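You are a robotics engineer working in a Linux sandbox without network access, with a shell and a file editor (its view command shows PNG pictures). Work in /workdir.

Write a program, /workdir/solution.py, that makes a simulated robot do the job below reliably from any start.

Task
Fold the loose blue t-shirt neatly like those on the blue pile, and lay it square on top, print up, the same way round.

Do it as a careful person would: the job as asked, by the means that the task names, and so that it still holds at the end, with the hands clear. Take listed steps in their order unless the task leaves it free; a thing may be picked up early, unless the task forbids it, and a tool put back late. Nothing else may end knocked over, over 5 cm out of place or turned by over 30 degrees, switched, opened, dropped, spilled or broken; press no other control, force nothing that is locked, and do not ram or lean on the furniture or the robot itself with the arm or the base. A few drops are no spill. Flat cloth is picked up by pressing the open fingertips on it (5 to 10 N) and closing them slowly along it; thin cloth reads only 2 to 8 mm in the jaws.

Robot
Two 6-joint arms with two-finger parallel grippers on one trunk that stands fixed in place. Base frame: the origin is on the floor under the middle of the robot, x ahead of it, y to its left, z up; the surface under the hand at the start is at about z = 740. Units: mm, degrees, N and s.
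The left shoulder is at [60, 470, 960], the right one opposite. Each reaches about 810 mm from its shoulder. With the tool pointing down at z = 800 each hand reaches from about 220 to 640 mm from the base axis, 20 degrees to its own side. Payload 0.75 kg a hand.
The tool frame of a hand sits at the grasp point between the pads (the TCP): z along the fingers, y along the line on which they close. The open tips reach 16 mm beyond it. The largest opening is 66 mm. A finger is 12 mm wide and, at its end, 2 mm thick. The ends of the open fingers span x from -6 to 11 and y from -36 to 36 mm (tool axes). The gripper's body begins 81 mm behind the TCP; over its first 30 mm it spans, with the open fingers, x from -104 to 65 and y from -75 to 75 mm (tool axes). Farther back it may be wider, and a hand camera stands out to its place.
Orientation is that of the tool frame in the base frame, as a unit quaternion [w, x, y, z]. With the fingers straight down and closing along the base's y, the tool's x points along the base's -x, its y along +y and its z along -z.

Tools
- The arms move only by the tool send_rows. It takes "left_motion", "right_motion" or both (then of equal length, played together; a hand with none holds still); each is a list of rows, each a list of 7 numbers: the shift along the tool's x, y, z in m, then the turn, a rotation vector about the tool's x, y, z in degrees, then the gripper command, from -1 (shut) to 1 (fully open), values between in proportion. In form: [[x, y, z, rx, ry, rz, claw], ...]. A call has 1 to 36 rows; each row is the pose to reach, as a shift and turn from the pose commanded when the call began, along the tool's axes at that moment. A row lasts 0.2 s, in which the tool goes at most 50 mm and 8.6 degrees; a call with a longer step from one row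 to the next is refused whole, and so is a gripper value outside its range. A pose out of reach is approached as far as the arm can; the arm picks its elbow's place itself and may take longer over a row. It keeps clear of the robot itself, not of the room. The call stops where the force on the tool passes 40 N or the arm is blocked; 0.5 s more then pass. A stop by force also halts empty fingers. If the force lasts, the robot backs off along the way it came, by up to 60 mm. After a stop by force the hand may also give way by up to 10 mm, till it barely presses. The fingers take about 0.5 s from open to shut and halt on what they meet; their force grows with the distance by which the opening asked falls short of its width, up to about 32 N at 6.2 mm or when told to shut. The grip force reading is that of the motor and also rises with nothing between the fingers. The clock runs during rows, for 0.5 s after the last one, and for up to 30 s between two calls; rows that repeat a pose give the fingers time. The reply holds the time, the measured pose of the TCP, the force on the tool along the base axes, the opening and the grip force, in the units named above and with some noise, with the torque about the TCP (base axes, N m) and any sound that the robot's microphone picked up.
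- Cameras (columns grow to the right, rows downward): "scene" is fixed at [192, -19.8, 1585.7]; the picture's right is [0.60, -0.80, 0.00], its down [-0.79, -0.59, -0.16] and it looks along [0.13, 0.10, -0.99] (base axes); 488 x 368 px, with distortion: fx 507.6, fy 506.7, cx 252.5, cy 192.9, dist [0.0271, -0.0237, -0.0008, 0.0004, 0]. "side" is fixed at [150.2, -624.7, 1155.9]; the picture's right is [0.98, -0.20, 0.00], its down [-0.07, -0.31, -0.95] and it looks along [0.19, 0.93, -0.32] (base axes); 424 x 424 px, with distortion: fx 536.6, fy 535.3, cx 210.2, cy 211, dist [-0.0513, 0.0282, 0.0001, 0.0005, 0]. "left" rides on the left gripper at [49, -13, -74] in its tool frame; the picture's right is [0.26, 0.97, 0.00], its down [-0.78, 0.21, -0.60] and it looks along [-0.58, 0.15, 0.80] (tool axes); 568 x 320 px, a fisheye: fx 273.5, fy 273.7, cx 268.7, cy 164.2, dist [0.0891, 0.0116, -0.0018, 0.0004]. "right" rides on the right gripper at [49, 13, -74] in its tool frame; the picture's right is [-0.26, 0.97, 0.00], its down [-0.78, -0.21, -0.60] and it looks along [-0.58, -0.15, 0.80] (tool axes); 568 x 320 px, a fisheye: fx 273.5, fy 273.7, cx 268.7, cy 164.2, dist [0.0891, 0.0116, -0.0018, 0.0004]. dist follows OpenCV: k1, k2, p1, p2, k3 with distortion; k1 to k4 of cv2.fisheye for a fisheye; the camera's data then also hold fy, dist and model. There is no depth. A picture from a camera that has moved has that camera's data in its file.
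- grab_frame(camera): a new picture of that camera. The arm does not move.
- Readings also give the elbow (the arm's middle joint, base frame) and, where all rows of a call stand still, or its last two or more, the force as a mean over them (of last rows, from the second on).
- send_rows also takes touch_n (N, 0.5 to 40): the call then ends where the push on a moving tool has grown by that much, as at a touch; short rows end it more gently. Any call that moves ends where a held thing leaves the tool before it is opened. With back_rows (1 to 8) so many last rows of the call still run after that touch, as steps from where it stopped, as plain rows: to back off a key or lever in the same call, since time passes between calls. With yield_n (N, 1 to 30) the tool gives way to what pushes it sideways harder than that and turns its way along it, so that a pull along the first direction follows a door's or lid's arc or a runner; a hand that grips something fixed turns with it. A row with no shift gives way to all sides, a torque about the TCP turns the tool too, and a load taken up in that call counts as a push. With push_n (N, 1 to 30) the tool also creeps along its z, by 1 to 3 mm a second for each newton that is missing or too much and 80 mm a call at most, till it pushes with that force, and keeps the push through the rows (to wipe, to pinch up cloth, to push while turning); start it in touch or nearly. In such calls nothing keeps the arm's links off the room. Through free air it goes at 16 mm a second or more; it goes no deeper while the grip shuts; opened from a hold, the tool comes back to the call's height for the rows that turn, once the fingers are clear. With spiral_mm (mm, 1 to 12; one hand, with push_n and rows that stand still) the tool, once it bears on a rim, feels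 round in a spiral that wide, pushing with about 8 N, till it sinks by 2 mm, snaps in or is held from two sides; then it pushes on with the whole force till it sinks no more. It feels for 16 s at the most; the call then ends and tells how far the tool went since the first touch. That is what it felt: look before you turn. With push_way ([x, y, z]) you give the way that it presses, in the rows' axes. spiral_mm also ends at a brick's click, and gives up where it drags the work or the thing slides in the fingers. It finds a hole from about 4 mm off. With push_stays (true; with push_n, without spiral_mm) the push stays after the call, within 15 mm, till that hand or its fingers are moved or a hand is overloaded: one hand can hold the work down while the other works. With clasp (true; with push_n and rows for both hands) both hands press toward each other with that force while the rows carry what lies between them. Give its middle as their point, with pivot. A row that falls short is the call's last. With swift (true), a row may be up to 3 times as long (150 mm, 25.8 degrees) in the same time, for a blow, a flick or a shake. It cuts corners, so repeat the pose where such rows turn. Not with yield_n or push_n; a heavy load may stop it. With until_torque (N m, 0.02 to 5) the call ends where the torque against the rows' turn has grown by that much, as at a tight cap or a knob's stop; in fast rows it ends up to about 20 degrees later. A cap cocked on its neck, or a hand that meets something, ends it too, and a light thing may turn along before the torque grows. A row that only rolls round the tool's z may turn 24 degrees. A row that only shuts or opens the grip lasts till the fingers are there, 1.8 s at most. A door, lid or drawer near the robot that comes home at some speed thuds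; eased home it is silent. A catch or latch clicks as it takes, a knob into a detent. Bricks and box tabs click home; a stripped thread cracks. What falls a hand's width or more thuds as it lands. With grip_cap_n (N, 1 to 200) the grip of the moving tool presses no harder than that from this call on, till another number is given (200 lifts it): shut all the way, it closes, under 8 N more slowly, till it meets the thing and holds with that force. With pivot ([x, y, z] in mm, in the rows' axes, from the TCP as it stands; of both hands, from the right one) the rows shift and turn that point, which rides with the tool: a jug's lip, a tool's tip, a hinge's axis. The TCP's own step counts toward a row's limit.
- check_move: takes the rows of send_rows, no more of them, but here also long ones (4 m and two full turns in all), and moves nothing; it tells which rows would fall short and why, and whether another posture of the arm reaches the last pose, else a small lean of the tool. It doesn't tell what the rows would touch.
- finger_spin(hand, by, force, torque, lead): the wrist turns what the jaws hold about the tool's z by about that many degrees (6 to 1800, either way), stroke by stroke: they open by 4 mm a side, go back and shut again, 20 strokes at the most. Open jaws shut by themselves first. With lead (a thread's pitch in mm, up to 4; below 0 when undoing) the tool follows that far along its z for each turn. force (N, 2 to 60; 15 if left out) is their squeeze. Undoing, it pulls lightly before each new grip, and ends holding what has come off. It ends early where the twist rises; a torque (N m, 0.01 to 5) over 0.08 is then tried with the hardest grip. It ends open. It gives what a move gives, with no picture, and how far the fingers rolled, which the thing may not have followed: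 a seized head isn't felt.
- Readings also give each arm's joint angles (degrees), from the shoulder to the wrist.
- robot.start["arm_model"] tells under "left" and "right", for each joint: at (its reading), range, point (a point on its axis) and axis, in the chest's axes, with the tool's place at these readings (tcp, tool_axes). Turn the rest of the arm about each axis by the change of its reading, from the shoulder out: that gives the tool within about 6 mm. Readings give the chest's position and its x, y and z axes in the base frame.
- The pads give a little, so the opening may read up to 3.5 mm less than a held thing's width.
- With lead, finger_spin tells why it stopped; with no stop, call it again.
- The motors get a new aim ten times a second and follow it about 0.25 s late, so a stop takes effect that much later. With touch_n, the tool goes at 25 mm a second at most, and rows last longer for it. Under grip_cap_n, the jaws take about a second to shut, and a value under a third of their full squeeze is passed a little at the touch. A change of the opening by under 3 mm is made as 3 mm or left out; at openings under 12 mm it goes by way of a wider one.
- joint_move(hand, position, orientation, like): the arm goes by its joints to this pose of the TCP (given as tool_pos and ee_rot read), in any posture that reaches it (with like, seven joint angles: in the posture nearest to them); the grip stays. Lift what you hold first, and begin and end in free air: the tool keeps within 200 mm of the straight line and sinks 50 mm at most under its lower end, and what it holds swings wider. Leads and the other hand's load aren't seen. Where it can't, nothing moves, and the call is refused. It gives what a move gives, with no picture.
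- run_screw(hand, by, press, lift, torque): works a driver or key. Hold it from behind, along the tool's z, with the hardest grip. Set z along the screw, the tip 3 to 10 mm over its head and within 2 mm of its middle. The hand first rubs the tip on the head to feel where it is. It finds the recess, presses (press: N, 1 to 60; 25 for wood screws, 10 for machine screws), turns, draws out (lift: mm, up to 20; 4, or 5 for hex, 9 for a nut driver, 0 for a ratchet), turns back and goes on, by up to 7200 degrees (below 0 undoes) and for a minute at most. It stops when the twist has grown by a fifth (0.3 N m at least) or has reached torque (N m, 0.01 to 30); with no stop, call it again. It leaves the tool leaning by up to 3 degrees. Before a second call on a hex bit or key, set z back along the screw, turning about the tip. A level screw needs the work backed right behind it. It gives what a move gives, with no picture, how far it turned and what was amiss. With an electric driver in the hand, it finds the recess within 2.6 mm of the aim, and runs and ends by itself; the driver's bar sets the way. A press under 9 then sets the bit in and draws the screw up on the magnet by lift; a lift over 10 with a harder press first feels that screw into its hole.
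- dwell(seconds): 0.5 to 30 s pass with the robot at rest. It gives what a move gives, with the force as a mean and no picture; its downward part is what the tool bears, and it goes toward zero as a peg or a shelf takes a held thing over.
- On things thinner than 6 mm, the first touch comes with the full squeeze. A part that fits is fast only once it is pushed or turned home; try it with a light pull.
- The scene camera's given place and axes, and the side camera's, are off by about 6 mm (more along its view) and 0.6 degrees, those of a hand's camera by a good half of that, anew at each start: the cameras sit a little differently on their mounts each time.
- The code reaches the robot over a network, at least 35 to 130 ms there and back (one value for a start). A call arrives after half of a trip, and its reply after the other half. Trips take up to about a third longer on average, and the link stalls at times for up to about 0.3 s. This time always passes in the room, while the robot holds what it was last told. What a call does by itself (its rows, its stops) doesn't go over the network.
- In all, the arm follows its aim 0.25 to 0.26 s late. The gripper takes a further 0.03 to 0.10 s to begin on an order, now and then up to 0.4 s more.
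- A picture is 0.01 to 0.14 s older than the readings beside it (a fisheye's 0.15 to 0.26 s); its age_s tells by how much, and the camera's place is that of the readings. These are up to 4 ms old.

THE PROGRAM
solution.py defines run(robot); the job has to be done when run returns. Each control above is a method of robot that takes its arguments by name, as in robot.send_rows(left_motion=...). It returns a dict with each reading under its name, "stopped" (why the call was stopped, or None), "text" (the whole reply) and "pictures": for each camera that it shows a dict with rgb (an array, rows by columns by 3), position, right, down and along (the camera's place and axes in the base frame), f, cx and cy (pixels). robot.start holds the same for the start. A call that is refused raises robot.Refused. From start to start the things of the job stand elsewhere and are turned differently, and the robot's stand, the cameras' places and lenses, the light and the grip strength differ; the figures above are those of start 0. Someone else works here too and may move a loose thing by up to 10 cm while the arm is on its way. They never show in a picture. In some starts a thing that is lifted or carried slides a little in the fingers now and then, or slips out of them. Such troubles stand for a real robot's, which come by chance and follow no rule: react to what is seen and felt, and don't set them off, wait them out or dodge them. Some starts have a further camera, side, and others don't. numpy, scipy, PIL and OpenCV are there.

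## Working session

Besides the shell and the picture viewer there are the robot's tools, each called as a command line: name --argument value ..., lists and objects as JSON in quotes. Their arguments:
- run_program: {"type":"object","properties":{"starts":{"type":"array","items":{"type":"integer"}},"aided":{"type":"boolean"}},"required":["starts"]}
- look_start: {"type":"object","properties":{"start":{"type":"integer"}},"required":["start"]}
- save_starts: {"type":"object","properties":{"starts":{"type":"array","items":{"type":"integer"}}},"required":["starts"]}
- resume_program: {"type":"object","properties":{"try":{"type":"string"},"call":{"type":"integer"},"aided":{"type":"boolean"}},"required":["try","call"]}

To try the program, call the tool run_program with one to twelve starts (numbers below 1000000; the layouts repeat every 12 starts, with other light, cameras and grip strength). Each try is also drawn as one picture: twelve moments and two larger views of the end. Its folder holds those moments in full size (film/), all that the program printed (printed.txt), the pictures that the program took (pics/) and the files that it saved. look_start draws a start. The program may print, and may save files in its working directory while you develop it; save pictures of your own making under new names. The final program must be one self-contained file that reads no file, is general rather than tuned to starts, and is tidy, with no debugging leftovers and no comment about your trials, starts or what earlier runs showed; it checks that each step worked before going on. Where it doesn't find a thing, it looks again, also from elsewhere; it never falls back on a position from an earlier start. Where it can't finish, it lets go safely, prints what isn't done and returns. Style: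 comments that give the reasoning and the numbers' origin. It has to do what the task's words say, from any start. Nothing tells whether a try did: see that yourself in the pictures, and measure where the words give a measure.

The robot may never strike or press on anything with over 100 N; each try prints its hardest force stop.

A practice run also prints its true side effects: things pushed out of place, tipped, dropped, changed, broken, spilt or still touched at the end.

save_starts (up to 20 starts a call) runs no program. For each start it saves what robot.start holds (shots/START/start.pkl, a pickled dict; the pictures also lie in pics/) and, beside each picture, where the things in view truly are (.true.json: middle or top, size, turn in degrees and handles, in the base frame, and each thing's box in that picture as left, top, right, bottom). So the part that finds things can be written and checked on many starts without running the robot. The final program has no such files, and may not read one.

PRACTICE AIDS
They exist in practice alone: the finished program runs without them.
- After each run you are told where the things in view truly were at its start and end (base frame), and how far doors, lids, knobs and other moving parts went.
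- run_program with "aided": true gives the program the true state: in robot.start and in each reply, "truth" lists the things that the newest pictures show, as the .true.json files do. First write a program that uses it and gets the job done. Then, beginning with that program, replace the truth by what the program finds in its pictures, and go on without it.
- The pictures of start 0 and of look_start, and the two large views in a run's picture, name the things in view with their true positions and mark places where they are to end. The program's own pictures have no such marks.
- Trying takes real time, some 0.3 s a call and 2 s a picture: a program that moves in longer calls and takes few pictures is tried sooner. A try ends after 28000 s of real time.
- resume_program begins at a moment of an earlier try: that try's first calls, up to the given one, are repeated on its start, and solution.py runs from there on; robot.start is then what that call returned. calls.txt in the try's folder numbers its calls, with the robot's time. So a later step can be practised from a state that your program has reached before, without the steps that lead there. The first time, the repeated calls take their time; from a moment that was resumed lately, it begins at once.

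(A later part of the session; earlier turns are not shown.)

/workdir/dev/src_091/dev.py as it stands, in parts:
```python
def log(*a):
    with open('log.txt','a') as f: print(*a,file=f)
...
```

```bash
cd /workdir; cat z3.py; cat z4.py; cat src/b_see.py
```

```text
# unaided runs: packet after half fold, at the fold pinch, after turning, after tow, at the end
import glob,cv2,numpy as np,sys
from geo import *
exec(open('dev/solution_091.py').read())
rows=[]
for k in sys.argv[2:]:
    r=f'runs/{sys.argv[1]}_start{k}'
    fs=sorted(glob.glob(r+'/pics/*.png'));fs=[f for f in fs if '/000_' not in f]
    P=[loadpic(f) for f in fs];top=[i for i,(f,p) in enumerate(zip(fs,P)) if 'left' in f and p['position'][2]>1060 and p['along'][2]<-.9]
    sc=[i for i,f in enumerate(fs) if 'scene' in f]
    half=max(i for i in sc if i<top[0]);later=[i for i in sc if i>top[0]]
    t=[l.split() for l in open('tr.txt') if l.startswith(r[5:9]+k+' ')][0];F=Frame(np.array(t[9:11],float),float(t[11])+90).moved(-114.5,0)
    def v(i,G,z,a=115):
        im=np.ascontiguousarray(plan_view(P[i],np.ascontiguousarray(P[i]['rgb'][:,:,::-1]),G.moved(a,0),z,150,1)[0][::-1,::-1])
        cv2.putText(im,k+' '+fs[i].split('/')[-1][:3],(3,14),0,0.45,(0,255,255),1);return im
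    H=locate(P[half],FOLDED,Frame((440,0),180),120,32,TABLE+14)
    R=locate(P[later[2]],FOLDED,F.moved(52,-335),120,32,TABLE+14)
    over=[i for i in top if i>later[3]]
    print(k,[fs[i].split('/')[-1] for i in (half,*later[:3])],H.origin.round(),H.heading)
    rows.append(np.hstack([v(half,H,TABLE+14),v(later[1],H,TABLE+14),v(later[2],R,TABLE+14),v(over[0],F,PILE_TOP+10,160),v(over[-1],F,PILE_TOP+10)]))
cv2.imwrite('m1.png',np.vstack(rows))
# resumed runs: top views before and after each draw
import glob,cv2,numpy as np,sys,re
from geo import loadpic
exec(open('dev/solution_091.py').read())
num=lambda s:[float(x) for x in re.findall(r'-?\d+\.?\d*(?:e-?\d+)?',s)]
ims=[]
for r in sum((sorted(glob.glob('runs/%s*'%q)) for q in sys.argv[1:]),[]):
    k=re.findall(r'start(\d+)',r)[0];L=open(r+'/log.txt').read()
    s=num(re.findall(r'\nseen (.*)',L if '\nseen ' in L else open(f'runs/090_start{k}/log.txt').read())[-1]);G=Frame(s[:2],s[2])
    p=[p for p in map(loadpic,sorted(glob.glob(r+'/pics/*left.png'))[1:]) if p['position'][2]>1060 and p['along'][2]<-.9][-1]
    im=np.ascontiguousarray(plan_view(p,np.ascontiguousarray(p['rgb'][:,:,::-1]),G.moved(115,0),PILE_TOP+10,140,.8)[0][::-1,::-1])
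    cv2.polylines(im,[(np.array([(140-l,140-(a-115)) for a,l in PILE])/.8).round().astype('i4')],True,(0,255,255),1)
    cv2.putText(im,r[5:],(3,14),0,0.45,(0,255,255),1);ims.append(im)
    t=L[L.rfind('RESUME' if 'RESUME' in L else 'CHECK square'):]
    print(r[5:],'w',re.findall(r'\n(?:shut|drawn) .* w(\S+)',t),'lies',[np.round(num(x)[:3]).astype(int).tolist() for x in re.findall(r'\n(?:over )?lies (.*)',t)],'print',re.findall(r'\nrainbow (\S+)',t),'top',re.findall(r"top_z': (\d+)",t)[-1:],re.findall(r'MISS|TROUBLE|STOP\w*',t))
c=4
while len(ims)%c:ims.append(ims[0]*0)
cv2.imwrite('m1.png',np.vstack([np.hstack(ims[i:i+c]) for i in range(0,len(ims),c)]))

# ------------------------------------------------------------------ seeing

def mirrored(half):
    return np.array(half + [(a, -l) for a, l in half[::-1]], float)


# Outline of the flat shirt from the middle of its hem, as the cameras measure it: hem corner,
# armpit, the cuff's two ends, shoulder, collar, neck.
SHIRT = mirrored([(0, 166.5), (262, 166), (250, 203), (344, 253), (405, 138), (436, 68), (448, 53),
                  (437, 25), (434, 0)])
# The same with both sides folded in: hem corner, shoulder corner, collar, neck.
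STRIP = mirrored([(0, 87), (420, 89), (423, 78), (439, 56), (429, 25), (428, 0)])


def project(picture, points):
    """Columns and rows of base-frame points, by OpenCV's two lens models."""
    rays = points - np.asarray(picture['position'])
    x, y, z = (rays @ np.asarray(picture[axis]) for axis in ('right', 'down', 'along'))
    k = np.asarray(picture.get('dist', [0] * 5), float)
    if picture.get('model') == 'fisheye':
        r = np.hypot(x, y) + 1e-9
        t = np.arctan2(r, z)
        scale = t * np.polyval([k[3], k[2], k[1], k[0], 1], t * t) / r
        u, v, seen = x * scale, y * scale, t < 1.35
    else:
        x, y = x / np.maximum(z, 1), y / np.maximum(z, 1)
        r2 = x * x + y * y
        scale = np.polyval([k[4], k[1], k[0], 1], r2)
        u = x * scale + 2 * k[2] * x * y + k[3] * (r2 + 2 * x * x)
        v = y * scale + k[2] * (r2 + 2 * y * y) + 2 * k[3] * x * y
        seen = (z > 1) & (r2 < 1.2)
    return (np.where(seen, picture['cx'] + picture['f'] * u, -1e4).astype('f4'),
            np.where(seen, picture['cy'] + picture.get('fy', picture['f']) * v, -1e4).astype('f4'))


def colours(picture):
    """Red, green and blue, and the warmth: red against green, which changes little with light and shadow."""
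    red, green, blue = np.moveaxis(cv2.GaussianBlur(np.ascontiguousarray(picture['rgb'], 'f4'), (0, 0), 0.9), 2, 0)
    return red, green, blue, (red - green) / (red + green + 10)


def evidence(picture):
    """+1 for blue cloth with its print, -1 for the table, 0 for the grey robot, which may hide either."""
    red, green, blue, warmth = colours(picture)
    # The cloth's warmth is about -0.3, the robot's 0 and the table's 0.1.
    cloth = ndimage.binary_opening(warmth < -0.11, np.ones((3, 3)))
    # The white lettering counts too, also where it runs over an edge. Its strokes are this wide.
    stroke = 12 if picture.get('model') == 'fisheye' else 4
    letters = (warmth < 0.02) & (green > 130) & (red > 120) & ndimage.binary_dilation(cloth, iterations=stroke)
    # The fingers mirror the table, but with less than half of its pink.
    pink = np.percentile(warmth, 85).clip(0.06, 0.16)
    table = np.maximum(np.clip(4 * warmth / pink - 1.8, 0, 1), green > 170)
    # The rainbow's red and yellow are much deeper than that pink.
    paint = (red > green + 10) & ((red > 1.8 * green + 10) | (green > 1.35 * blue + 10))
    table[ndimage.binary_dilation(paint, iterations=stroke // 3)] = 0
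    return np.where(ndimage.binary_fill_holes(cloth | letters), 1, -table).astype('f4')


def plan_view(picture, image, frame, z, size, step):
    """image as it lies on the level z, within size of the frame's origin; rows run along a."""
    ticks = np.arange(-size, size + step / 2, step)
    a, l = np.meshgrid(ticks, ticks, indexing='ij')
    return cv2.remap(image, *project(picture, frame(a, l, z)), cv2.INTER_LINEAR), a, l


def drawn(corners, cells):
    """The polygon with these corners (row, column) as a square image."""
    sixteenths = np.round(corners[:, ::-1] * 16).astype('i4')
    return cv2.fillPoly(np.zeros((cells, cells), 'u1'), [sixteenths], 1, cv2.LINE_8, 4)


def match(picture, outline, frame, at, size, reach, turns, step, z=TABLE + 2, focus=None, skip=0):
    """The frame, up to reach away and turned about the point at, in which outline fits best.

    Also gives the share of the evidence that agrees (1 is all). With focus, what lies within
    that distance of at counts most. skip names a side (1 is the left) that is left out.
    """
    size, reach = round(size / step) * step, round(reach / step) * step
    middle = frame.moved(*at)
    seen, a, l = plan_view(picture, evidence(picture), middle, z, size, step)
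    if focus:
        seen *= np.exp(-(a * a + l * l) / (2 * focus ** 2)).astype('f4')
    seen[skip * (l + at[1]) > 60] = 0
    # Without both cloth and table in view there is no edge to go by.
    if min(seen.clip(0, 1).sum(), -seen.clip(-1, 0).sum()) < 0.03 * np.abs(seen).sum() + 1:
        return frame, 0.0
    cells, best = round(2 * (size + reach) / step) + 1, None
    for turn in turns:
        shape = drawn((Frame((0, 0), turn)(*(outline - at).T)[:, :2] + size + reach) / step, cells)
        score = cv2.matchTemplate(shape.astype('f4') * 2 - 1, seen, cv2.TM_CCORR) / np.abs(seen).sum()
        shifts = reach - np.arange(len(score)) * step
        # Along a straight edge all shifts fit alike, so the smallest is preferred.
        merit = score - 0.01 * (shifts[:, None] ** 2 + shifts ** 2) / reach ** 2 - (3e-5 * turn ** 2 if focus else 0)
        i, j = np.unravel_index(merit.argmax(), merit.shape)
        if best is None or merit[i, j] > best[0]:
            best = merit[i, j], float(score[i, j]), middle.moved(shifts[i], shifts[j], turn)
    return best[2].moved(-at[0], -at[1]), best[1]


def locate(picture, outline, frame, reach, turn=16, z=TABLE + 2, skip=0):
    """Where the shirt, with this outline, has got to from frame: first roughly, then finely."""
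    middle = (outline[:, 0].max() / 2, 0)
    size, step = middle[0] + 65, 3 if reach <= 60 else 5
    turns = np.arange(-turn, turn + 1, step - 1)
    frame, _ = match(picture, outline, frame, middle, size + reach / 3, reach, turns, step, z, skip=skip)
    frame, fit = match(picture, outline, frame, middle, size, 3 * step, np.arange(-3, 3.1, 0.5), 1.5, z, skip=skip)
    log('locate', frame.origin[:2].round(), round(frame.heading, 1), round(fit, 2))  #DEV
    # A true outline agrees with nearly all of the evidence; a sleeve out of place costs a tenth.
    if fit < 0.85:
        raise Trouble('the shirt does not lie as it should')
    return frame


def silhouette(picture, outline, frame, z=TABLE + 8):
    """The true rim, in frame's axes, of cloth that has about this outline.

    Not every scene camera sees the whole table; where it sees nothing, the outline stands in.
    Folded edges are round and stand out most about 8 mm over the table.
    """
    middle = np.array([outline[:, 0].max() / 2, 0])
    seen, _, _ = plan_view(picture, evidence(picture), frame.moved(*middle), z, 330, 1)
    expected = drawn(outline - middle + 330, len(seen)) > 0
    hidden = ndimage.binary_dilation(ndimage.binary_opening(seen == 0, np.ones((15, 15))), iterations=4)
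    pieces, _ = ndimage.label(np.where(hidden, expected, seen > 0))
    if not pieces[expected].any():
        raise Trouble('the shirt is not in its place')
    piece = (pieces == np.bincount(pieces[expected & (pieces > 0)]).argmax()).astype('u1')
    rim = max(cv2.findContours(piece, cv2.RETR_EXTERNAL, cv2.CHAIN_APPROX_NONE)[0], key=len)
    return rim[:, 0, ::-1] + middle - 330


def rainbow(picture, frame, z, turns=range(-24, 25)):
    """The frame of the print, from the middle of the rainbow's base to its crown, in a folded shirt's axes."""
    green, warmth = (plan_view(picture, image, frame.moved(90, 0), z, 159, 1.5)[0] for image in colours(picture)[1::2])
    # The table is warm too, but has no cloth or grey hand on both sides of it.
    cool = ndimage.binary_opening(warmth < 0.02, np.ones((5, 5))).cumsum(axis=1)
    # The thin white lettering is blurred into the blue, but is paler and brighter than that.
    cloth = warmth < -0.11
    letters = (warmth > 0.6 * np.median(warmth[cloth])) & (green > 1.1 * np.median(green[cloth]))
    printed = ((warmth > 0.06) | letters) & (cool > 0) & (cool < cool[:, -1:])
    cells, best = np.moveaxis(np.mgrid[-51:52, -51:52] * 1.5, 0, -1), (0, None)
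    for turn in turns:
        # The warm arcs fill half a ring from 22 to 50 mm. The lettering is a band of 116 by 17 mm below it.
        a, l = np.moveaxis(Frame((0, 0), turn).local(cells), -1, 0)
        ring = np.clip(a / 1.5 + 0.5, 0, 1) * (abs(np.hypot(a, l) - 36) < 14)
        shape = ring + np.clip((8.5 - abs(a + 29.5)) / 1.5 + 0.5, 0, 1) * (abs(l) < 58)
        around = (a > -46) & (np.hypot(a.clip(0), l) < 64)
        score = cv2.matchTemplate(printed.astype('f4'), (2 * shape - around).astype('f4'), cv2.TM_CCORR)
        score = ndimage.gaussian_filter(score, 1) / ring.sum()
        i, j = np.unravel_index(score.argmax(), score.shape)
        if score[i, j] > best[0]:
            best = score[i, j], Frame((i * 1.5 + 7.5, j * 1.5 - 82.5), turn)
    log('rainbow', round(best[0], 2), best[1] and (best[1].origin[:2].round(), best[1].heading))  #DEV
    if best[0] < 0.2:       # a whole print scores about 1
        raise Trouble('the print does not show')
    return best[1]


def edge_beyond(picture, frame, span, lanes, z=TABLE + 8, last=False):
    """Where, within span, the cloth first or last ends along each lane l. Lanes that an arm hides are left out."""
    steps = np.arange(*span)
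    seen = cv2.remap(evidence(picture), *project(picture, frame(steps, lanes[:, None], z)), cv2.INTER_LINEAR)
    # An end is cloth with bare table right behind it.
    table = ndimage.minimum_filter1d(seen < -0.3, 8, axis=1)
    ends = (seen[:, :-10] > 0) & (seen[:, 1:-9] <= 0) & table[:, 10:]
    clear = ends.any(axis=1)
    found = ends.cumsum(axis=1).argmax(axis=1) if last else ends.argmax(axis=1)
    return lanes[clear], steps[found[clear]] + 0.5


def line_through(xs, ys, ends, wish):
    """The best line's values at the two ends. Where too little shows, it is taken to lie as wished."""
    share = (xs - ends[0]) / (ends[1] - ends[0])
    return np.linalg.lstsq(np.r_[np.c_[1 - share, share], 0.5 * np.eye(2)], np.r_[ys, 0.5 * wish], rcond=None)[0]


def side_at(rim, side, a, span=25):
    """How far the rim (in a frame's axes) lies to that side of the axis, round a."""
    near = rim[(abs(rim[:, 0] - a) < span) & (side * rim[:, 1] > 0)]
    if len(near) < span:
        raise Trouble('an edge of the shirt is missing')
    return float(np.median(side * near[:, 1]))


def centred(frame, rim, stations):
    """frame, moved onto the line midway between the rim's sides at these two distances along it."""
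    near, far = [(side_at(rim, 1, a) - side_at(rim, -1, a)) / 2 for a in stations]
    return frame.moved(stations[0], near, bearing((stations[1] - stations[0], far - near))).moved(-stations[0], 0)


def near_end(rim):
    """How far along a frame's axis the rim begins."""
    return np.median(rim[(abs(rim[:, 1]) < 60) & (rim[:, 0] < 100), 0])


def look_down(arms, place, heading=0):
    """A picture from straight above this place; the left camera looks down when its hand leans by 45 degrees.

    It looks between the open fingers, which leave about 300 mm free along the heading.
    """
    rot = posture(90 + heading, -45)
    tip = np.r_[place[:2], 1130] - rot.apply(CAMERA)
    # Coming always from the same side, the joints' play lies the same way in each picture.
    arms.play({'left': [pose('left', tip + (40, -40, -30), posture(80 + heading, -37), 66),
                        pose('left', tip, rot, 66)]})
    return arms.picture('left')


def find(arms, outline, frame, reach, turn=16, z=TABLE + 2):
    """Locates the shirt in the scene camera's picture, or else in one from the left hand. Gives that picture too."""
    try:
        picture = arms.picture('scene')
        return locate(picture, outline, frame, reach, turn, z), picture
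    except Trouble:
        picture = look_down(arms, frame(outline[:, 0].max() / 2, 0))
        arms.park(['left'])
        return locate(picture, outline, frame, reach, turn + 12, z), picture
```

```bash
cd /workdir; grep -v "press \[" runs/097_start197/log.txt | cut -c1-230
```

```text
locate [217. -87.] 4.0 0.98
  look right [-7. -0.] -4 0.99 lag [-1.  2.  3.] tilt 0.0 az -28.0 rise 0
down t 8.6 | r [ 542. -300.  728.] e[ 3.  3. 12.] F[-10.  -3.  16.] w33.8
  look right [ 7. -2.] -4 1.0 lag [ 3.  3. 12.] tilt 0.0 az -28.0 rise -4
  miss right [ 5. -2.]
shut t 11.3 | r [ 542. -300.  729.] e[ 5.  9. 12.] F[-1.  2. 10.] w2.4
unmoved [ 0. -4.] 0.99
end t 16.1 | r [538. -44. 758.] e[ 3. -1.  4.] F[-4. -4.  4.] w2.3
locate [217. -90.] 3.5 0.95
MARK hold0 3
TRUTH hold0 {'corners': [[223, -179, 747], [638, -164, 749], [550, 183, 742], [208, 81, 742]], 'top_z': 777, 'own_corners': [[226, -169, 748], [208, 81, 742], [550, 183, 742], [570, -47, 770]], 'neck': [647, -66, 742]}
  lies [96. 94.] wish [88 81] pull [-3. 24.] [(20, 95), (70, 96), (120, 94), (170, 95), (220, 95), (270, 95)]
end t 17.7 | r [534. -20. 758.] e[ 2. -1.  0.] F[6. 6. 2.] w2.3
locate [217. -90.] 3.5 0.92
MARK hold0 4
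TRUTH hold0 {'corners': [[224, -170, 757], [642, -153, 749], [550, 183, 742], [208, 81, 742]], 'top_z': 774, 'own_corners': [[228, -163, 752], [208, 81, 742], [550, 183, 742], [564, -20, 770]], 'neck': [647, -65, 742]}
  lies [83. 89.] wish [88 81] pull [-5. 12.] [(20, 84), (70, 83), (120, 83), (170, 83), (220, 85), (382, 91)]
end t 19.1 | r [528.  -9. 758.] e[ 3. -1.  1.] F[2. 0. 2.] w2.3
locate [217. -90.] 3.5 0.91
MARK hold0 5
TRUTH hold0 {'corners': [[223, -167, 747], [646, -145, 747], [550, 183, 742], [208, 81, 742]], 'top_z': 775, 'own_corners': [[228, -162, 753], [208, 81, 742], [550, 183, 742], [559, -8, 770]], 'neck': [647, -65, 742]}
  lies [83. 83.] wish [88 81] pull [-1.  3.] [(20, 82), (70, 83), (120, 82), (170, 81), (220, 81), (379, 84)]
locate [218. -93.] 3.5 0.99
locate [217. -92.] 3.5 0.99
first [85. 82. 85.]
MARK first 6
TRUTH first {'corners': [[224, -169, 758], [646, -146, 746], [550, 183, 742], [208, 81, 742]], 'top_z': 767, 'own_corners': [[228, -162, 752], [208, 81, 742], [550, 183, 742], [547, 0, 765]], 'neck': [647, -65, 742]}
  look left [-1.  6.] 6 1.0 lag [ 0. -3.  6.] tilt 0.0 az 28.0 rise 0
down t 29.9 | l [517. 170. 729.] e[ 1. -4. 12.] F[-11.   6.  13.] w33.6
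  look left [6. 3.] 6 1.0 lag [ 1. -4. 12.] tilt 0.0 az 28.0 rise -3
  miss left [7. 3.]
down t 33.5 | l [524. 173. 729.] e[ 2. -3. 12.] F[-12.   9.  12.] w33.7
  look left [ 0. -1.] 4 1.0 lag [ 2. -3. 12.] tilt 0.0 az 28.0 rise -3
  miss left [-1. -2.]
shut t 34.6 | l [524. 173. 729.] e[ 3. -7. 13.] F[-4.  1. 11.] w2.5
unmoved [0. 0.] 0.99
pull [ 0. 60.  0.]
locate [233. -59.] 8.9 0.99
MARK pulled 8
TRUTH pulled {'corners': [[249, -137, 757], [666, -66, 747], [541, 239, 749], [207, 111, 742]], 'top_z': 767, 'own_corners': [[253, -130, 751], [207, 111, 742], [541, 239, 749], [550, 67, 764]], 'neck': [657, 14, 742]}
end t 41.5 | l [564. -28. 763.] e[1. 1. 0.] F[ 8. -7.  0.] w2.3
locate [234. -63.] 10.4 0.95
MARK hold1 9
TRUTH hold1 {'corners': [[249, -136, 757], [667, -62, 747], [636, 104, 750], [220, 38, 751]], 'top_z': 781, 'own_corners': [[253, -129, 751], [228, 29, 747], [582, -28, 781], [559, 14, 748]], 'neck': [657, 17, 742]}
  lies [99. 82.] wish [91. 79.] pull [ 3. -8.] [(20, 96), (70, 95), (120, 94), (170, 91), (220, 89), (270, 87), (320, 86)]
end t 42.8 | l [568. -35. 763.] e[ 3. -0.  5.] F[ 4. -3.  3.] w2.3
locate [233. -61.] 9.9 0.95
MARK hold1 10
TRUTH hold1 {'corners': [[249, -136, 757], [667, -62, 747], [641, 98, 745], [222, 27, 749]], 'top_z': 786, 'own_corners': [[253, -129, 751], [233, 22, 754], [587, -36, 786], [559, 14, 748]], 'neck': [657, 17, 742]}
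  lies [83. 80.] wish [91. 79.] pull [-0. -1.] [(20, 82), (70, 83), (120, 83), (170, 80), (220, 80), (270, 80), (320, 81)]
locate [236. -57.] 9.9 0.99
strip [237. -57.] 10.0 len 440.0 w [167, 171, 164, 165, 166] off 31.9
MARK second 11
TRUTH second {'corners': [[249, -136, 757], [667, -62, 747], [636, 103, 751], [222, 28, 748]], 'top_z': 769, 'own_corners': [[253, -129, 751], [233, 23, 753], [581, -49, 766], [559, 14, 750]], 'neck': [657, 17, 742]}
pull -1 [-45.  -0.   0.] to [197. -53.   0.] 6
  look right [-1.  4.] 0 0.98 lag [3. 0. 5.] tilt 16.0 az 180.0 rise 0
down t 56.7 | r [ 280. -125.  735.] e[5. 1. 9.] F[-5. -7. 15.] w36.7
  look right [-1.  4.] -2 0.97 lag [5. 1. 9.] tilt 16.0 az 180.0 rise 0
  miss right [-1.  4.]
shut t 58.9 | r [ 280. -125.  737.] e[3. 6. 8.] F[-3. -2. 11.] w4.1
locate [204. -67.] 8.2 0.99
strip [204. -65.] 7.6 len 438.0 w [165, 169, 167, 166, 166] off 0.0
MARK drawn 12
TRUTH drawn {'corners': [[218, -147, 752], [633, -88, 748], [608, 77, 751], [192, 19, 747]], 'top_z': 769, 'own_corners': [[217, -136, 747], [203, 14, 751], [547, -73, 766], [528, -9, 750]], 'neck': [626, -9, 742]}
corners [array([420.,  85.]), array([426., -81.])]
  look left [-8.  1.] 4 0.99 lag [ 1. -2.  8.] tilt 28.0 az -45.0 rise 0
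  look right [-5.  2.] 0 0.99 lag [-3.  0.  0.] tilt 34.0 az 45.0 rise 0
down t 74.6 | l [592.  71. 733.] e[ 4. -3. 14.] F[-12.   9.  11.] w44.3 | r [624. -82. 732.] e[ 5.  3. 14.] F[-11.  -7.  12.] w44.1
  look left [12. -7.] -2 0.95 lag [ 4. -3. 14.] tilt 28.0 az -45.0 rise -1
  miss left [11. -7.]
  look right [1. 2.] 0 0.99 lag [ 5.  3. 14.] tilt 34.0 az 45.0 rise -3
  miss right [-5.  1.]
shut t 75.8 | l [592.  71. 733.] e[  2. -10.  14.] F[-2. -0.  8.] w3.7 | r [624. -82. 732.] e[ 1. 10. 14.] F[-12.  -6.  12.] w3.5
unmoved [12.  2.] 0.98
  swung [-4.  4. -4. -4.] tips [ 81. -60.]
  aside [7. 7.]
land t 81.2 | l [274.  29. 774.] e[ 6. -2.  7.] F[ 2. -2.  4.] w3.5 | r [ 274. -116.  774.] e[4. 1. 5.] F[0. 2. 4.] w3.1
MARK land 15
TRUTH land {'corners': [[246, -149, 754], [448, -112, 764], [423, 52, 761], [214, 18, 747]], 'top_z': 805, 'own_corners': [[246, -138, 747], [226, 12, 751], [341, -81, 748], [335, -20, 749]], 'neck': [258, -50, 778]}
rainbow 0.9 (array([34., -3.]), 0.0)
  fold [239.5 238.8] 146 hem 34
land t 83.5 | l [218.  15. 774.] e[ 5. -2.  7.] F[ 1. -2.  3.] w3.5 | r [ 219. -130.  774.] e[ 4. -0.  4.] F[2. 1. 3.] w3.0
MARK land 16
TRUTH land {'corners': [[227, -140, 769], [423, -116, 767], [400, 49, 765], [214, 18, 746]], 'top_z': 805, 'own_corners': [[245, -138, 745], [225, 12, 748], [276, -91, 745], [276, -29, 748]], 'neck': [202, -65, 780]}
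rainbow 1.11 (array([69., -2.]), 0.0)
  fold [217.  217.4] 151 hem 69
locate [417. -36.] 187.1 0.97
packet [420. -35.] 187.08763279710342 [233. 194.]
MARK half 17
TRUTH half {'corners': [[221, -148, 753], [424, -115, 766], [401, 49, 763], [192, 26, 773]], 'top_z': 780, 'own_corners': [[246, -139, 746], [225, 13, 747], [276, -91, 745], [276, -29, 749]], 'neck': [200, -62, 742]}
rainbow 1.13 (array([69.,  0.]), 1.0)
pile? (380, 460) [386. 394.] 6.0 0.99
pile? [386. 394.] [386. 394.] 6.0 0.98
pile [386. 394.] 4.0 1.0
MARK pile 17
PILE pile [395.0, 393.0, 792.0] 0.0
TRUTH pile {'corners': [[221, -148, 753], [424, -115, 766], [401, 49, 763], [192, 26, 773]], 'top_z': 780, 'own_corners': [[246, -139, 746], [225, 13, 747], [276, -91, 745], [276, -29, 749]], 'neck': [200, -62, 742]}
rainbow 1.07 (array([56.,  3.]), 1.0)
locate [418. -34.] 188.1 0.97
packet [420. -33.] 188.08763279710342 [231. 194.]
  look left [-9. -1.] 4 0.99 lag [-1. -2.  1.] tilt 10.0 az -270.0 rise 0
down t 106.6 | l [405. -32. 729.] e[ 4. -4. 15.] F[-9. 13. 12.] w44.1
  miss left [-3. -0.]
shut t 109.4 | l [386. -34. 729.] e[13. -5. 16.] F[ 12. -13.   9.] w4.0
unmoved [8. 1.] 0.9
turned t 119.6 | l [362.  35. 765.] e[1. 1. 3.] F[-8. 12.  2.] w3.4
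CHECK tow 94
locate [343.  39.] 8.0 0.95
packet [347.  40.] 8.0 [219. 188.]
MARK round 20
TRUTH round {'corners': [[351, -34, 769], [559, -21, 764], [531, 158, 757], [328, 114, 763]], 'top_z': 780, 'own_corners': [[509, 148, 747], [524, -4, 745], [477, 101, 745], [475, 39, 749]], 'neck': [552, 70, 742]}
locate [271. 384.] 4.5 0.99
gauge [-0. -1.] 0.5
seen ('F', [269.47752121894604, 383.1766082053244], 4.738731033098909)
MARK bare 20
PILE bare [395.0, 393.0, 792.0] 0.0
TRUTH bare {'corners': [[351, -34, 769], [559, -21, 764], [531, 158, 757], [328, 114, 763]], 'top_z': 780, 'own_corners': [[509, 148, 747], [524, -4, 745], [477, 101, 745], [475, 39, 749]], 'neck': [552, 70, 742]}
  look left [21. -7.] 0 0.99 lag [ 1. -1.  3.] tilt 0.0 az 0.0 rise 0
  look left [ 5. -2.] -2 1.0 lag [-4. -2. -2.] tilt 0.0 az 0.0 rise 0
  look left [-1. 10.] 2 0.86 lag [ 2. -3. -2.] tilt 0.0 az 0.0 rise 0
survey [399. 389.   0.] 1.1
P [288.84202854 386.52565105   0.        ] 1.0672192043992297 W [346.60169308  39.65288053   0.        ] 8.0
  look left [-4. -6.] 4 0.99 lag [ 5. -2.  9.] tilt 0.0 az 0.0 rise 0
  look left [-0.  2.] 4 0.99 lag [ 4. -2.  7.] tilt 0.0 az 0.0 rise 0
down t 146.0 | l [428. 120. 731.] e[ 4. -2. 12.] F[-6.  6. 11.] w65.7
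  miss left [ 1. -1.]
shut t 148.8 | l [430. 110. 731.] e[ 4. -5. 14.] F[-3.  2. 13.] w9.9
unmoved [-2. 12.] 0.86
got [101.  68.] [-5. -4.  0.]
CHECK held 113
laid t 152.5 | l [441. 446. 820.] e[ 1. -5.  4.] F[ 2. -0.  4.] w9.8
CHECK square 115
rainbow 0.95 (array([129.,   2.]), -5.0)
  print [64. -1.] -5
MARK over 21
PILE over [395.0, 393.0, 792.0] 0.0
TRUTH over {'corners': [[532, 271, 788], [536, 485, 790], [347, 478, 823], [345, 308, 824]], 'top_z': 847, 'own_corners': [[510, 475, 784], [511, 318, 783], [503, 380, 807], [484, 351, 815]], 'neck': [522, 391, 767]}
over lies [64.  1.] -7.6
  look left [-0.  8.] 0 0.97 lag [ 2. -4.  4.] tilt 0.0 az 90.0 rise 0
draw 20 [-31.   0.   0.] plan (array([34., -1.]), -3.3)
  look left [-1. -0.] 0 0.97 lag [ 3. -4.  3.] tilt 0.0 az 90.0 rise 0
down t 166.9 | l [353. 426. 800.] e[ 5. -5.  7.] F[-1.  0. 14.] w43.5
  miss left [-0.  1.]
shut t 169.7 | l [372. 426. 800.] e[-0. -6.  7.] F[-16.   1.  22.] w4.9
drawn t 171.5 | l [338. 421. 820.] e[ 2. -3. -2.] F[10. -1. -4.] w4.6
rainbow 0.78 (array([98., -4.]), 4.0)
  print [ 33. -17.] 4
lies [32. -3.] -3.4 [38. 41. 31. 27.]
MARK laid 21
PILE laid [395.0, 393.0, 792.0] 0.0
TRUTH laid {'corners': [[329, 308, 821], [522, 275, 810], [516, 488, 819], [317, 470, 830]], 'top_z': 843, 'own_corners': [[501, 481, 799], [508, 322, 796], [490, 387, 808], [468, 356, 815]], 'neck': [525, 401, 788]}
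draw 30 [-34.   6.   0.] plan (array([0., 2.]), -0.5)
  look left [-2. -0.] 2 0.93 lag [ 3. -2.  4.] tilt 0.0 az 90.0 rise 0
down t 183.6 | l [319. 430. 801.] e[ 5. -3.  6.] F[-2.  1. 17.] w43.4
  miss left [-0.  1.]
shut t 186.4 | l [338. 431. 802.] e[-2. -4.  6.] F[-18.   1.  26.] w3.6
drawn t 188.2 | l [301. 433. 821.] e[ 1. -3. -1.] F[ 9. -1. -4.] w3.4
rainbow 0.84 (array([69.,  3.]), 9.0)
  print [  6. -15.] 9
lies [4. 2.] -2.2 [ 8. 10.  6.  2.]
MARK laid 21
PILE laid [395.0, 393.0, 792.0] 0.0
TRUTH laid {'corners': [[305, 309, 820], [499, 286, 831], [471, 506, 805], [287, 474, 822]], 'top_z': 840, 'own_corners': [[474, 489, 807], [489, 328, 809], [464, 394, 809], [442, 362, 815]], 'neck': [506, 411, 804]}
MARK end 21
PILE end [395.0, 393.0, 792.0] 0.0
TRUTH end {'corners': [[305, 309, 820], [499, 286, 831], [471, 506, 805], [287, 474, 822]], 'top_z': 840, 'own_corners': [[474, 489, 807], [489, 328, 809], [464, 394, 809], [442, 362, 815]], 'neck': [506, 411, 804]}
```

```bash
cd /workdir; cat > f2.py <<'E'
import glob,re,sys,numpy as np
num=lambda s:[float(x) for x in re.findall(r'-?\d+\.?\d*(?:e-?\d+)?',s)]
for q in sys.argv[1:]:
    out=[];W=[]
    for r in sorted(glob.glob('runs/%s_*'%q)):
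        L=open(r+'/log.txt').read()
        if 'CHECK square' not in L: continue
        t=L[L.rfind('CHECK square'):]
        for m in re.finditer(r'\ndown .*F\[(.*?)\].*\n.*miss.*\n(shut .*F\[(.*?)\] w(\S+)|STOPPED)',t):
            if m.group(3): out.append((num(m.group(1))[2],*num(m.group(3)),float(m.group(4))))
            else: print(r,'stop after',m.group(1))
    o=np.array(out);print(q,len(o),'down',o[:,0].mean().round(1),'shut F',o[:,1:4].mean(0).round(1),'|F|',np.sort(np.linalg.norm(o[:,1:4],axis=1)).round().astype(int).tolist(),'w',o[:,4].mean().round(1))
E
python f2.py 089 090 096 097; ls dev | tail -30; diff <(cat dev/src_091/*.py) <(cat src/[a-z]_*.py) | cut -c1-200
```

```text
089 23 down 14.0 shut F [ 1.3  0.1 12.5] |F| [6, 8, 9, 10, 10, 10, 10, 10, 10, 11, 12, 13, 13, 14, 14, 14, 15, 16, 16, 17, 17, 18, 21] w 3.7
090 23 down 14.6 shut F [ 1.   0.4 11.3] |F| [8, 8, 8, 9, 9, 10, 10, 10, 10, 10, 10, 10, 11, 11, 12, 12, 13, 13, 14, 14, 15, 18, 19] w 3.9
096 23 down 14.0 shut F [-7.1 -0.7 18.4] |F| [12, 14, 15, 15, 16, 16, 16, 17, 18, 18, 18, 18, 18, 19, 19, 20, 22, 23, 25, 26, 29, 30, 33] w 4.3
runs/097_start196 stop after -1. -0. 13.
runs/097_start203 stop after -1.  1. 14.
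097 23 down 14.9 shut F [-8.3 -0.1 17.6] |F| [10, 13, 14, 14, 14, 15, 15, 16, 16, 17, 17, 18, 19, 19, 21, 22, 23, 24, 27, 28, 28, 32, 34] w 3.9
land.pkl
land_old.pkl
lib0.py
lib1.py
lib2.py
r.py
see.py
solution_087.py
solution_091.py
src_026
src_028
src_029
src_037
src_040
src_058
src_063
src_067
src_068
src_072
src_073
src_075
src_077
src_083
src_087
src_091
src_twopoint
t25.npy
t31.npy
t31_old.npy
t32.npy
620,621c620,622
<             arms.play({s.hand: [arms.nudge(s.hand, np.r_[give * s.inward, ease[s.hand]] @ s.frame.axes, 0)]
<                        for s in spots}, grip_cap_n=25)
---
>             # The give takes two rows, to keep pace with the fingers.
>             arms.play({s.hand: [arms.nudge(s.hand, np.r_[u * give * s.inward, ease[s.hand]] @ s.frame.axes, 0)
>                                 for u in ((0.5, 1) if give else (0,))] for s in spots}, grip_cap_n=25)
661c662
< LEAD = 4                # the tow onto the pile shifts the upper half on the lower, so it is laid this far to the left
---
> LEAD = 6                # the tow onto the pile shifts the upper half on the lower, so it is laid this far to the left
665c666
<                       (114, 92), (98, 60), (90, 30)], float)
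---
>                       (114, 92), (96, 60), (86, 30)], float)
870c871
<         # Along each corner's diagonal, and deep enough to take the folded-in shoulder too.
---
>         # Along each corner's diagonal, and deep enough to take the folded-in shoulder too: four layers in all.
872c873
<                         z=TABLE + 7) for side in (1, -1)]
---
>                         top=CLOTH + 4, z=TABLE + 7) for side in (1, -1)]
889,891c890,892
<     taken = corner.frame(*corner.got, corner.rise)
<     # Each corner lands 5 mm farther in than it was, and flies 6 more inside, so that the shoulders stay slack.
<     landing = frame(begin + end - corner.got[0], corner.got[1] + LEAD - 5 * side)
---
>     taken = corner.frame(*corner.got, corner.top + corner.rise - CLOTH)
>     # Each corner lands 9 mm farther in than it was, and flies 6 more inside, so that the shoulders stay slack.
>     landing = frame(begin + end - corner.got[0], corner.got[1] + LEAD - 9 * side)
927,974d927
< def log(*a):
<     with open('log.txt','a') as f: print(*a,file=f)
< def show(arms,tag,hs=HANDS):
<     l=arms.last
<     log(tag,'t',l['time_s'],*[f"| {h[0]} {arms.goal[h][0].round(0)} e{arms.lag(h).round(0)} F{np.round(l[h+'_contact_force'])} w{l[h+'_gripper_width']}" for h in hs])
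< TRUTH={};N=[0]
< def dev_picture(rep):
<     N[0]+='scene' in rep['pictures']
<     for t in rep.get('truth',[]):
<         if t['name']=='blue t-shirt':TRUTH['shirt']=t
<         elif t['centre'][2]>785:TRUTH['pile']=t
< def truth(tag):
<     log('MARK',tag,N[0])
<     if 'pile' in TRUTH and tag in('bare','pile','pivot','over','laid','end','end2'):log('PILE',tag,TRUTH['pile']['centre'],TRUTH['pile']['yaw']+90)
<     if 'shirt' in TRUTH:log('TRUTH',tag,{k:(np.round(v).astype(int).tolist()) for k,v in TRUTH['shirt'].items() if k in('corners','top_z','own_corners','neck')})
< def which(robot):
<     p=np.array(robot.start['left_tool_pos']);return KEYS[min(KEYS,key=lambda k:np.linalg.norm(p-k))]
< MARK=[None]
< def freeze(o):
<     if isinstance(o,Frame):return ('F',o.origin[:2].tolist(),o.heading)
<     if isinstance(o,Spot):return ('S',freeze(o.__dict__))
<     if isinstance(o,Rot):return ('R',o.as_quat().tolist())
<     if isinstance(o,np.ndarray):return ('A',o.tolist())
<     if isinstance(o,dict):return ('D',{k:freeze(v) for k,v in o.items()})
<     if isinstance(o,(list,tuple)):return ('L',[freeze(v) for v in o])
<     return ('V',o.item() if isinstance(o,np.generic) else o)
< def thaw(t):
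<     k,v=t[:2]
<     if k=='F':return Frame(v,t[2])
<     if k=='S':s=Spot.__new__(Spot);s.__dict__.update(thaw(v));return s
<     return {'R':lambda:Rot.from_quat(v),'A':lambda:np.array(v),'D':lambda:{a:thaw(b) for a,b in v.items()},'L':lambda:[thaw(b) for b in v],'V':lambda:v}[k]()
< CALLS=[0]
< def count(robot):
<     class W:
<         start=robot.start;Refused=robot.Refused
<         def __getattr__(s,n):CALLS[0]+=1;return getattr(robot,n)
<     return W()
< def check(name,arms,*args):
<     open('ck_%s.txt'%name,'w').write(repr(freeze([name,CALLS[0],arms.goal,arms.scene_error,args,TRUTH,arms.last['time_s'],arms.last['left_tool_pos']])));log('CHECK',name,CALLS[0])
< PROBE=False
< def probe_tow(arms,pile,grip,tips,travel,picks):
<     k=[i for i in picks if pile.local(tips[i])[1]<-150];P=lambda i:pose('left',tips[i],posture(travel[i]-90+grip.azimuth),spare=35)
<     arms.play({'left':[P(i) for i in k]})
<     for i in picks[len(k):]:
<         arms.play({'left':[P(i)]});rep=arms.robot.grab_frame(camera='side');dev_picture(rep)
<         log('PROBE',pile.local(tips[i]).round(),round(tips[i][2]-PILE_TOP),[(t['centre'],t.get('yaw')) for t in rep['truth'] if t['name']!='blue t-shirt'][:1])
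<     return picks[-1:]
< 
987a941,943
> # Pinching the fold, the hand moves inward by nearly a finger's stroke. The finger on the cloth then stays
> # put, instead of dragging wrinkles into the upper half.
> FOLD_GIVE = 19
1069c1025
<     It follows like a trailer whose axle lies 165 mm behind the hand. So the way is planned for that
---
>     It follows like a trailer whose axle lies 152 mm behind the hand. So the way is planned for that
1075c1031
<     pinch(arms, [grip], within=7)
---
>     pinch(arms, [grip], within=7, give=FOLD_GIVE)
1079,1080c1035,1037
<     drawbar, beside = 165, -335
<     start, goal = grip.frame(drawbar + grip.got[0], grip.got[1]), pile(drawbar + OVERHANG, beside)
---
>     drawbar, beside = 152, -335
>     axle = drawbar + grip.got[0] + FOLD_GIVE - 8
>     start, goal = grip.frame(axle, grip.got[1]), pile(axle + OVERHANG, beside)
1089,1090c1046,1047
<     arms.play({'left': [pose('left', axle + drawbar * unit(t) + [0, 0, TABLE + 25], posture(t - 90), spare=35)
<                         for axle, t in axles]})
---
>     arms.play({'left': [pose('left', at + drawbar * unit(t) + [0, 0, TABLE + 25], posture(t - 90), spare=35)
>                         for at, t in axles]})
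1095c1052
<     return Frame(goal, heading).moved(-drawbar, 0)
---
>     return Frame(goal, heading).moved(-axle, 0)
1201,1203c1158,1160
<     pinch(arms, [grip], within=7)
<     # Shutting the jaws has drawn the fold 5 mm already.
<     way = grip.got + np.linspace(0, pull[:2] + (5, 0), 6)
---
>     pinch(arms, [grip], within=7, give=FOLD_GIVE)
>     # The jaws have gathered the fold toward the inner finger; of that give, 8 mm are slack.
>     way = grip.got + np.linspace((FOLD_GIVE, 0), pull[:2] + (FOLD_GIVE - 8, 0), 6)
1272,1449d1228
< VAR={}
< import re
< def rows_of(arms,h,poses):
<     tip0,rot0,_=arms.goal[h];back,tcp0=rot0.inv(),tip0-rot0.apply(TIP)
<     return [[*(back.apply(tip-rot.apply(TIP)-tcp0)/1000).tolist(),*(back*rot).as_rotvec(degrees=True).tolist(),0.4] for tip,rot in poses]
< def run(robot):
<     arms=Arms(robot);arms.park();h='left'
<     arms.play({h:[(np.array([330,150,900.]),posture(-140,10),48)]})
<     xs=np.arange(290,165,-5);first=True
<     for az in (-90,-110,-130,-150,-180):
<       for tilt in (0,14,28,40):
<         out=[]
<         for y in (100,0,-60,-100,-130,-160,-200):
<             P=[(np.array([x,y,745.]),posture(az,tilt)) for x in xs]
<             r=robot.check_move(left_motion=rows_of(arms,h,P))
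<             if first or (az,tilt,y)==(-150,14,-100):log({k:v for k,v in r.items() if k!='pictures'});first=False
<             with open('raw.txt','a') as f:print(az,tilt,y,r['text'].replace('\n',' / '),file=f)
<     # what is the base after a short row
<     arms.play({h:[(np.array([260,-100,800.]),posture(-150,14),48)]});show(arms,'a',[h])
<     g=arms.goal[h]
<     r=robot.send_rows(left_motion=rows_of(arms,h,[(np.array([x,-100,800.]),posture(-150,14)) for x in (240,220,200,185)]));log(r['text'])
<     arms.last=r;arms.goal[h]=(np.array([185,-100,800.]),posture(-150,14),48);show(arms,'b',[h])
<     arms.play({h:[(np.array([260,-100,800.]),posture(-150,14),48)]});show(arms,'c',[h]);log(arms.last['text'])
<     arms.picture('scene');arms.picture('side')
< STOP=False
< def restore(robot):
<     cks=[thaw(c) for c in CKS]
<     name,calls,goal,err,args,tr,t,pos=min(cks,key=lambda c:abs(c[6]-robot.start['time_s'])+np.linalg.norm(np.array(c[7])-robot.start['left_tool_pos']))
<     arms=Arms(robot);arms.goal={h:tuple(g) for h,g in goal.items()};arms.scene_error=err;TRUTH.update(tr);truth('pile')
<     MARK[0]=args[-1];CALLS[0]=calls;arms.robot=count(robot)
<     log('RESUME',name,calls,t,robot.start['time_s'])
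<     return arms,name,args
< def run(robot):
<     arms,name,args=restore(robot)
<     try:
<         if name=='tow':
<             frame,pile,mark=args;pile,view,seen=persist(arms,tow_onto,frame,pile)
<         elif name=='held':
<             grip,pile,view,seen,mark=args;tow_held(arms,grip,pile,view,seen)
<         else:pile,view,seen,mark=args
<         if name!='square':check('square',arms,pile,view,seen,mark)
<         if STOP:
<             lies=on_pile(arms,view,seen,mark);truth('over');log('over lies', lies.origin[:2].round(), round(lies.heading, 1));truth('end');return
<         draw_square(arms,pile,view,seen,mark)
<     except Trouble as t:print(t)
< RS={129.8: (0, ((241.64944467, 404.17137653), 3.84035770628736), ((294.04965537, 105.43807647), 8.0)), 129.1: (11, ((239.39167055, 427.26346817), 27.73570458892838), ((391.47559591, 161.16815543), 2
< def sleeve(hand, frame):
<     s=SIDE[hand];edge=np.array([315,238*s]);at=edge-11*unit(118*s)[:2]
<     return Spot(hand,SHIRT,frame,edge,at,28*s)
< def drag(arms,spots,start,goal):
<     ref=np.mean([s.at for s in spots],axis=0)
<     common=np.mean([s.frame.origin-start.origin for s in spots],axis=0)/2
<     paths={};n=int(max(np.linalg.norm(goal(*s.at)-start(*s.at)) for s in spots)/18)+3
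<     for s in spots:
<         own=s.frame.origin-start.origin;paths[s.hand]=[]
<         for u in np.linspace(0,1,n):
<             f=Frame(start(*ref)*(1-u)+goal(*ref)*u,start.heading*(1-u)+goal.heading*u).moved(*-ref).shifted(own-common*u)
<             tip=f(*s.at,CLOTH+12)-8*unit(f.heading+90*SIDE[s.hand])
<             paths[s.hand].append(carried(s.hand,tip,posture(f.heading+s.azimuth)))
<         s.frame=f
<     arms.play(paths);show(arms,'drag')
< def flip(arms,s,travel,skew,v):
<     h=s.hand;sg=SIDE[h];t0=arms.goal[h][0]*[1,1,0];way=unit(s.frame.heading-sg*(90-skew));path=[]
<     for u in np.linspace(0,1,17)[1:]:
<         tip=t0+way*travel*(1-np.cos(u*np.pi))/2+[0,0,CLOTH+12+0.32*travel*np.sin(u*np.pi)+4*u]
<         path.append(carried(h,tip,posture(s.frame.heading+s.azimuth*(1-2*u))))
<     arms.play({h:path});show(arms,'end',[h]);arms.picture('scene');arms.picture(h)
<     if v==0:let_go(arms,[h]);return
<     w=unit(s.frame.heading-sg*118+sg*56)
<     dz=(CLOTH+(12 if v==1 else 7)+(4 if sg>0 else 0))-arms.tip(h)[2]
<     tip,rot,_=arms.goal[h];op=36
<     P=[(tip,rot,op),(tip+[0,0,dz],rot,op)]+[(tip+way*d+[0,0,dz+up],leaned(h,tip+way*d+[0,0,dz+up],rot),op) for d,up in ((15,0),(30,0),(45,2),(55,20),(55,50),(40,90))]
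<     arms.play({h:P})
< def run(robot):
<     arms=Arms(robot);k=which(robot);v=k%3;skew=(3,6)[k//3%2];log('variant',v,skew)
<     arms.park();F=find_shirt(arms)
<     S={h:sleeve(h,F) for h in HANDS};pinch(arms,list(S.values()))
<     T=Frame((210,0),0);drag(arms,list(S.values()),F,T);arms.picture('scene');truth('centred')
<     flip(arms,S['right'],212,skew,v);arms.park(['right']);arms.picture('scene');truth('first')
<     flip(arms,S['left'],212,skew,v);arms.park();arms.picture('scene');truth('second')
< VAR={}
< def run(robot):
<     arms=Arms(robot);k=which(robot);VAR.update(a=28,spare=12,x0=208,inner=(140,148)[k%2],end=185,land=-5);log(VAR)
<     try:
<         arms.park();F,rim=find_strip(arms,fold_sides(arms))
<         fold_in_half(arms,F,rim);arms.picture('scene');truth('half')
<     except Trouble as e:
<         log('TROUBLE',e);print(e)
< PROBE=True;STOP=True
< CLIMB=[(-150,-37),(-130,10),(-110,45),(-85,75),(-55,105),(-25,120)]
< SETTLE=[(-70,118),(-42,92),(-18,58),(0,18)]
< def run(robot):
<     arms=Arms(robot);arms.park()
<     for y,az in((493,77),(450,77),(470,117),(430,117)):
<         arms.play({'left':[(np.array([330.,y,900]),posture(az),46)]})
<         for roll,opening,z in((4,46,797),(0,46,797),(-4,46,797),(4,20,797),(0,0,812),(4,46,785),(4,46,812),(4,46,860),(0,40,860),(-8,40,860)):
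<             rot=Rot.from_rotvec(unit(az-180)*np.radians(roll))*posture(az)
<             tip0,rot0,_=arms.goal['left'];back,tcp0=rot0.inv(),tip0-rot0.apply(TIP)
<             xs=np.arange(280,195,-4.)
<             rows=[[*(back.apply(np.array([x,y,z])-rot.apply(TIP)-tcp0)/1000).tolist(),*(back*rot).as_rotvec(degrees=True).tolist(),claw(opening)] for x in xs]
<             t=robot.check_move(left_motion=rows)['text']
<             m=re.search(r'row (\d+)',t)
<             log(y,az,'roll',roll,'open',opening,'z',z,'first short x',xs[int(m[1])-1] if m else None,t.replace('\n',' ')[:110] if roll==4 and z==797 and opening==46 else '')
< VAR={}
< def run(robot):
<     arms=Arms(robot);arms.goal['left']=(np.array([374,255,765.]),posture(3.3),0)
<     pile=Frame((265,401.5),3.3);top=802
<     path = [pose('left', pile(90, l, top + up), Rot.from_rotvec(unit(pile.heading+180)*np.radians(lean))*posture(pile.heading)) for l, up,lean in CLIMB]
<     arms.send({'left':path},dict(swift=True))
<     show(arms,'laid');arms.picture('left');let_go(arms, ['left'], 40)
<     look_down(arms, pile(100, 30)); truth('end');arms.picture('side')
< VAR={}
< def run(robot):
<     arms=Arms(robot);k,P,W=RS[min(RS,key=lambda t:abs(t-robot.start['time_s']))]
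<     VAR.update(bal=95,so=66,sb=58,sg=10,fa=8,trace=1);VAR.update(OVER);log(VAR)
<     try:
<         P,W,top=Frame(*P),Frame(*W),802
<         W,rim=find_packet(arms,W);truth('round')
<         g=(scoop if 'sl' in VAR else take_side)(arms,W,rim)
<         def mark(t):
<             arms.picture('left');T=TRUTH['shirt'];log('TR',t,'tip',P.local(arms.tip('left')).round(),round(arms.tip('left')[2]-top),[(*P.local(np.array(c,float)).round().astype(int).tolist(),round(c
<         mark('pinched');arms.picture('scene');truth('pivot')
<         path=[]
<         for a,l,z,yaw,lean,tilt,m in VAR['way']:
<             t=P.heading+90+yaw
<             path.append(pose('left',P(g.got[0]+VAR['fa']+a,l,top+z),Rot.from_rotvec(unit(t+90)*np.radians(lean))*posture(t-90,tilt),spare=35))
<             if m:arms.play({'left':path});path=[];mark((a,l,z))
<         if 'sl' in VAR:arms.play({'left':[arms.nudge('left',P.axes[1]*d+[0,0,z],40) for d,z in ((0,0),(0,0),(20,4),(45,12),(70,30),(80,80))]})
<         else:let_go(arms,['left'],40)
<         look_down(arms,P(165,0));truth('over');mark('over')
<         if 'pb' in VAR:
<             az=VAR.get('az',-90)
<             f=Spot('left',FOLDED,P,(0,-94.5*np.sign(-az)),az,VAR['po'],0,top,top,thick=30)
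<             f.inward=np.array([1.,0]);f.at=np.array([0,np.sign(az)*60.])
<             if az<0:arms.play({'left':[pose('left',P(60,0,top+150),posture(0),44)]})
<             sight(arms,f,(90,50,24))
<             f.edge=np.array([0,np.sign(az)*40.]);f.at=np.array([VAR['fa']+VAR['pb']-VAR['po']/2,VAR.get('pl',0)])
<             log('frame',f.frame.origin-P.origin)
<             pinch(arms,[f],within=7,give=VAR['pg']);mark('fold')
<             arms.play({'left':[pose('left',f.frame(f.got[0]+(VAR['pe']-f.got[0])*u,f.got[1],top+f.rise+VAR['pz']),f.rot) for u in np.linspace(0,1,6)]});mark('drawn')
<             let_go(arms,['left'],40)
<             look_down(arms,P(135,0))
<         truth('end')
<     except Trouble as e:
<         log('TROUBLE',e);print(e)
< def run(robot):
<     arms=Arms(robot);arms.park();show(arms,'park')
<     like={h:arms.last[h+'_joint angles'] for h in HANDS};log(like)
<     def probe(tag):
<         arms.play({h:[(np.array([450.,150*SIDE[h],850]),posture(0),66)] for h in HANDS});show(arms,tag)
<         log('  rot',[(arms.rot(h)*arms.goal[h][1].inv()).as_rotvec(degrees=True).round(1) for h in HANDS])
<     def sync():
<         for h in HANDS:
<             tip,rot=np.array([300.0,540.0*SIDE[h],995.0]),posture(-50*SIDE[h]);x,y,z,w=rot.as_quat()
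<             try:
<                 arms.last=robot.joint_move(hand=h,position=(tip-rot.apply(TIP)).tolist(),orientation=[w,x,y,z],like=list(like[h]))
<                 arms.goal[h]=(tip,rot,66);log(arms.last['text'].replace('\n',' ; ')[:420]);show(arms,'sync')
<             except robot.Refused as e:log('REF',e)
<     probe('p0');arms.park()
<     probe('p1')
<     # out of reach in the middle
<     arms.play({'left':[(np.array([x,150,850.]),posture(0),66) for x in (500,540,580,620,660,700,660,620,580,540,500)]})
<     log(arms.last['text'].replace('\n',' ; ')[-700:]);show(arms,'short')
<     probe('p2');arms.park();sync();probe('p3')
<     arms.play({h:[(np.array([x,150*SIDE[h],850.]),posture(0),66) for x in ((500,540,580,620,660,700,660,620,580,540,500) if h=='left' else (500,))] for h in HANDS})
<     log(arms.last['text'].replace('\n',' ; ')[-700:]);show(arms,'short2')
<     probe('p4');sync();probe('p5')
< def run(robot):
<     def snap():
<         for c in ('left','side'):
<             try: robot.grab_frame(camera=c)
<             except Exception as e: pass
<     snap()
<     for i in range(7):
<         r=robot.send_rows(left_motion=[[0,0,0.001,0,0,0,claw(46)]])
<         log(i,r['left_tool_pos'],r['left_contact_force'],r['left_gripper_width'],r['stopped'])
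<         snap()
<         if r['stopped']:break
```

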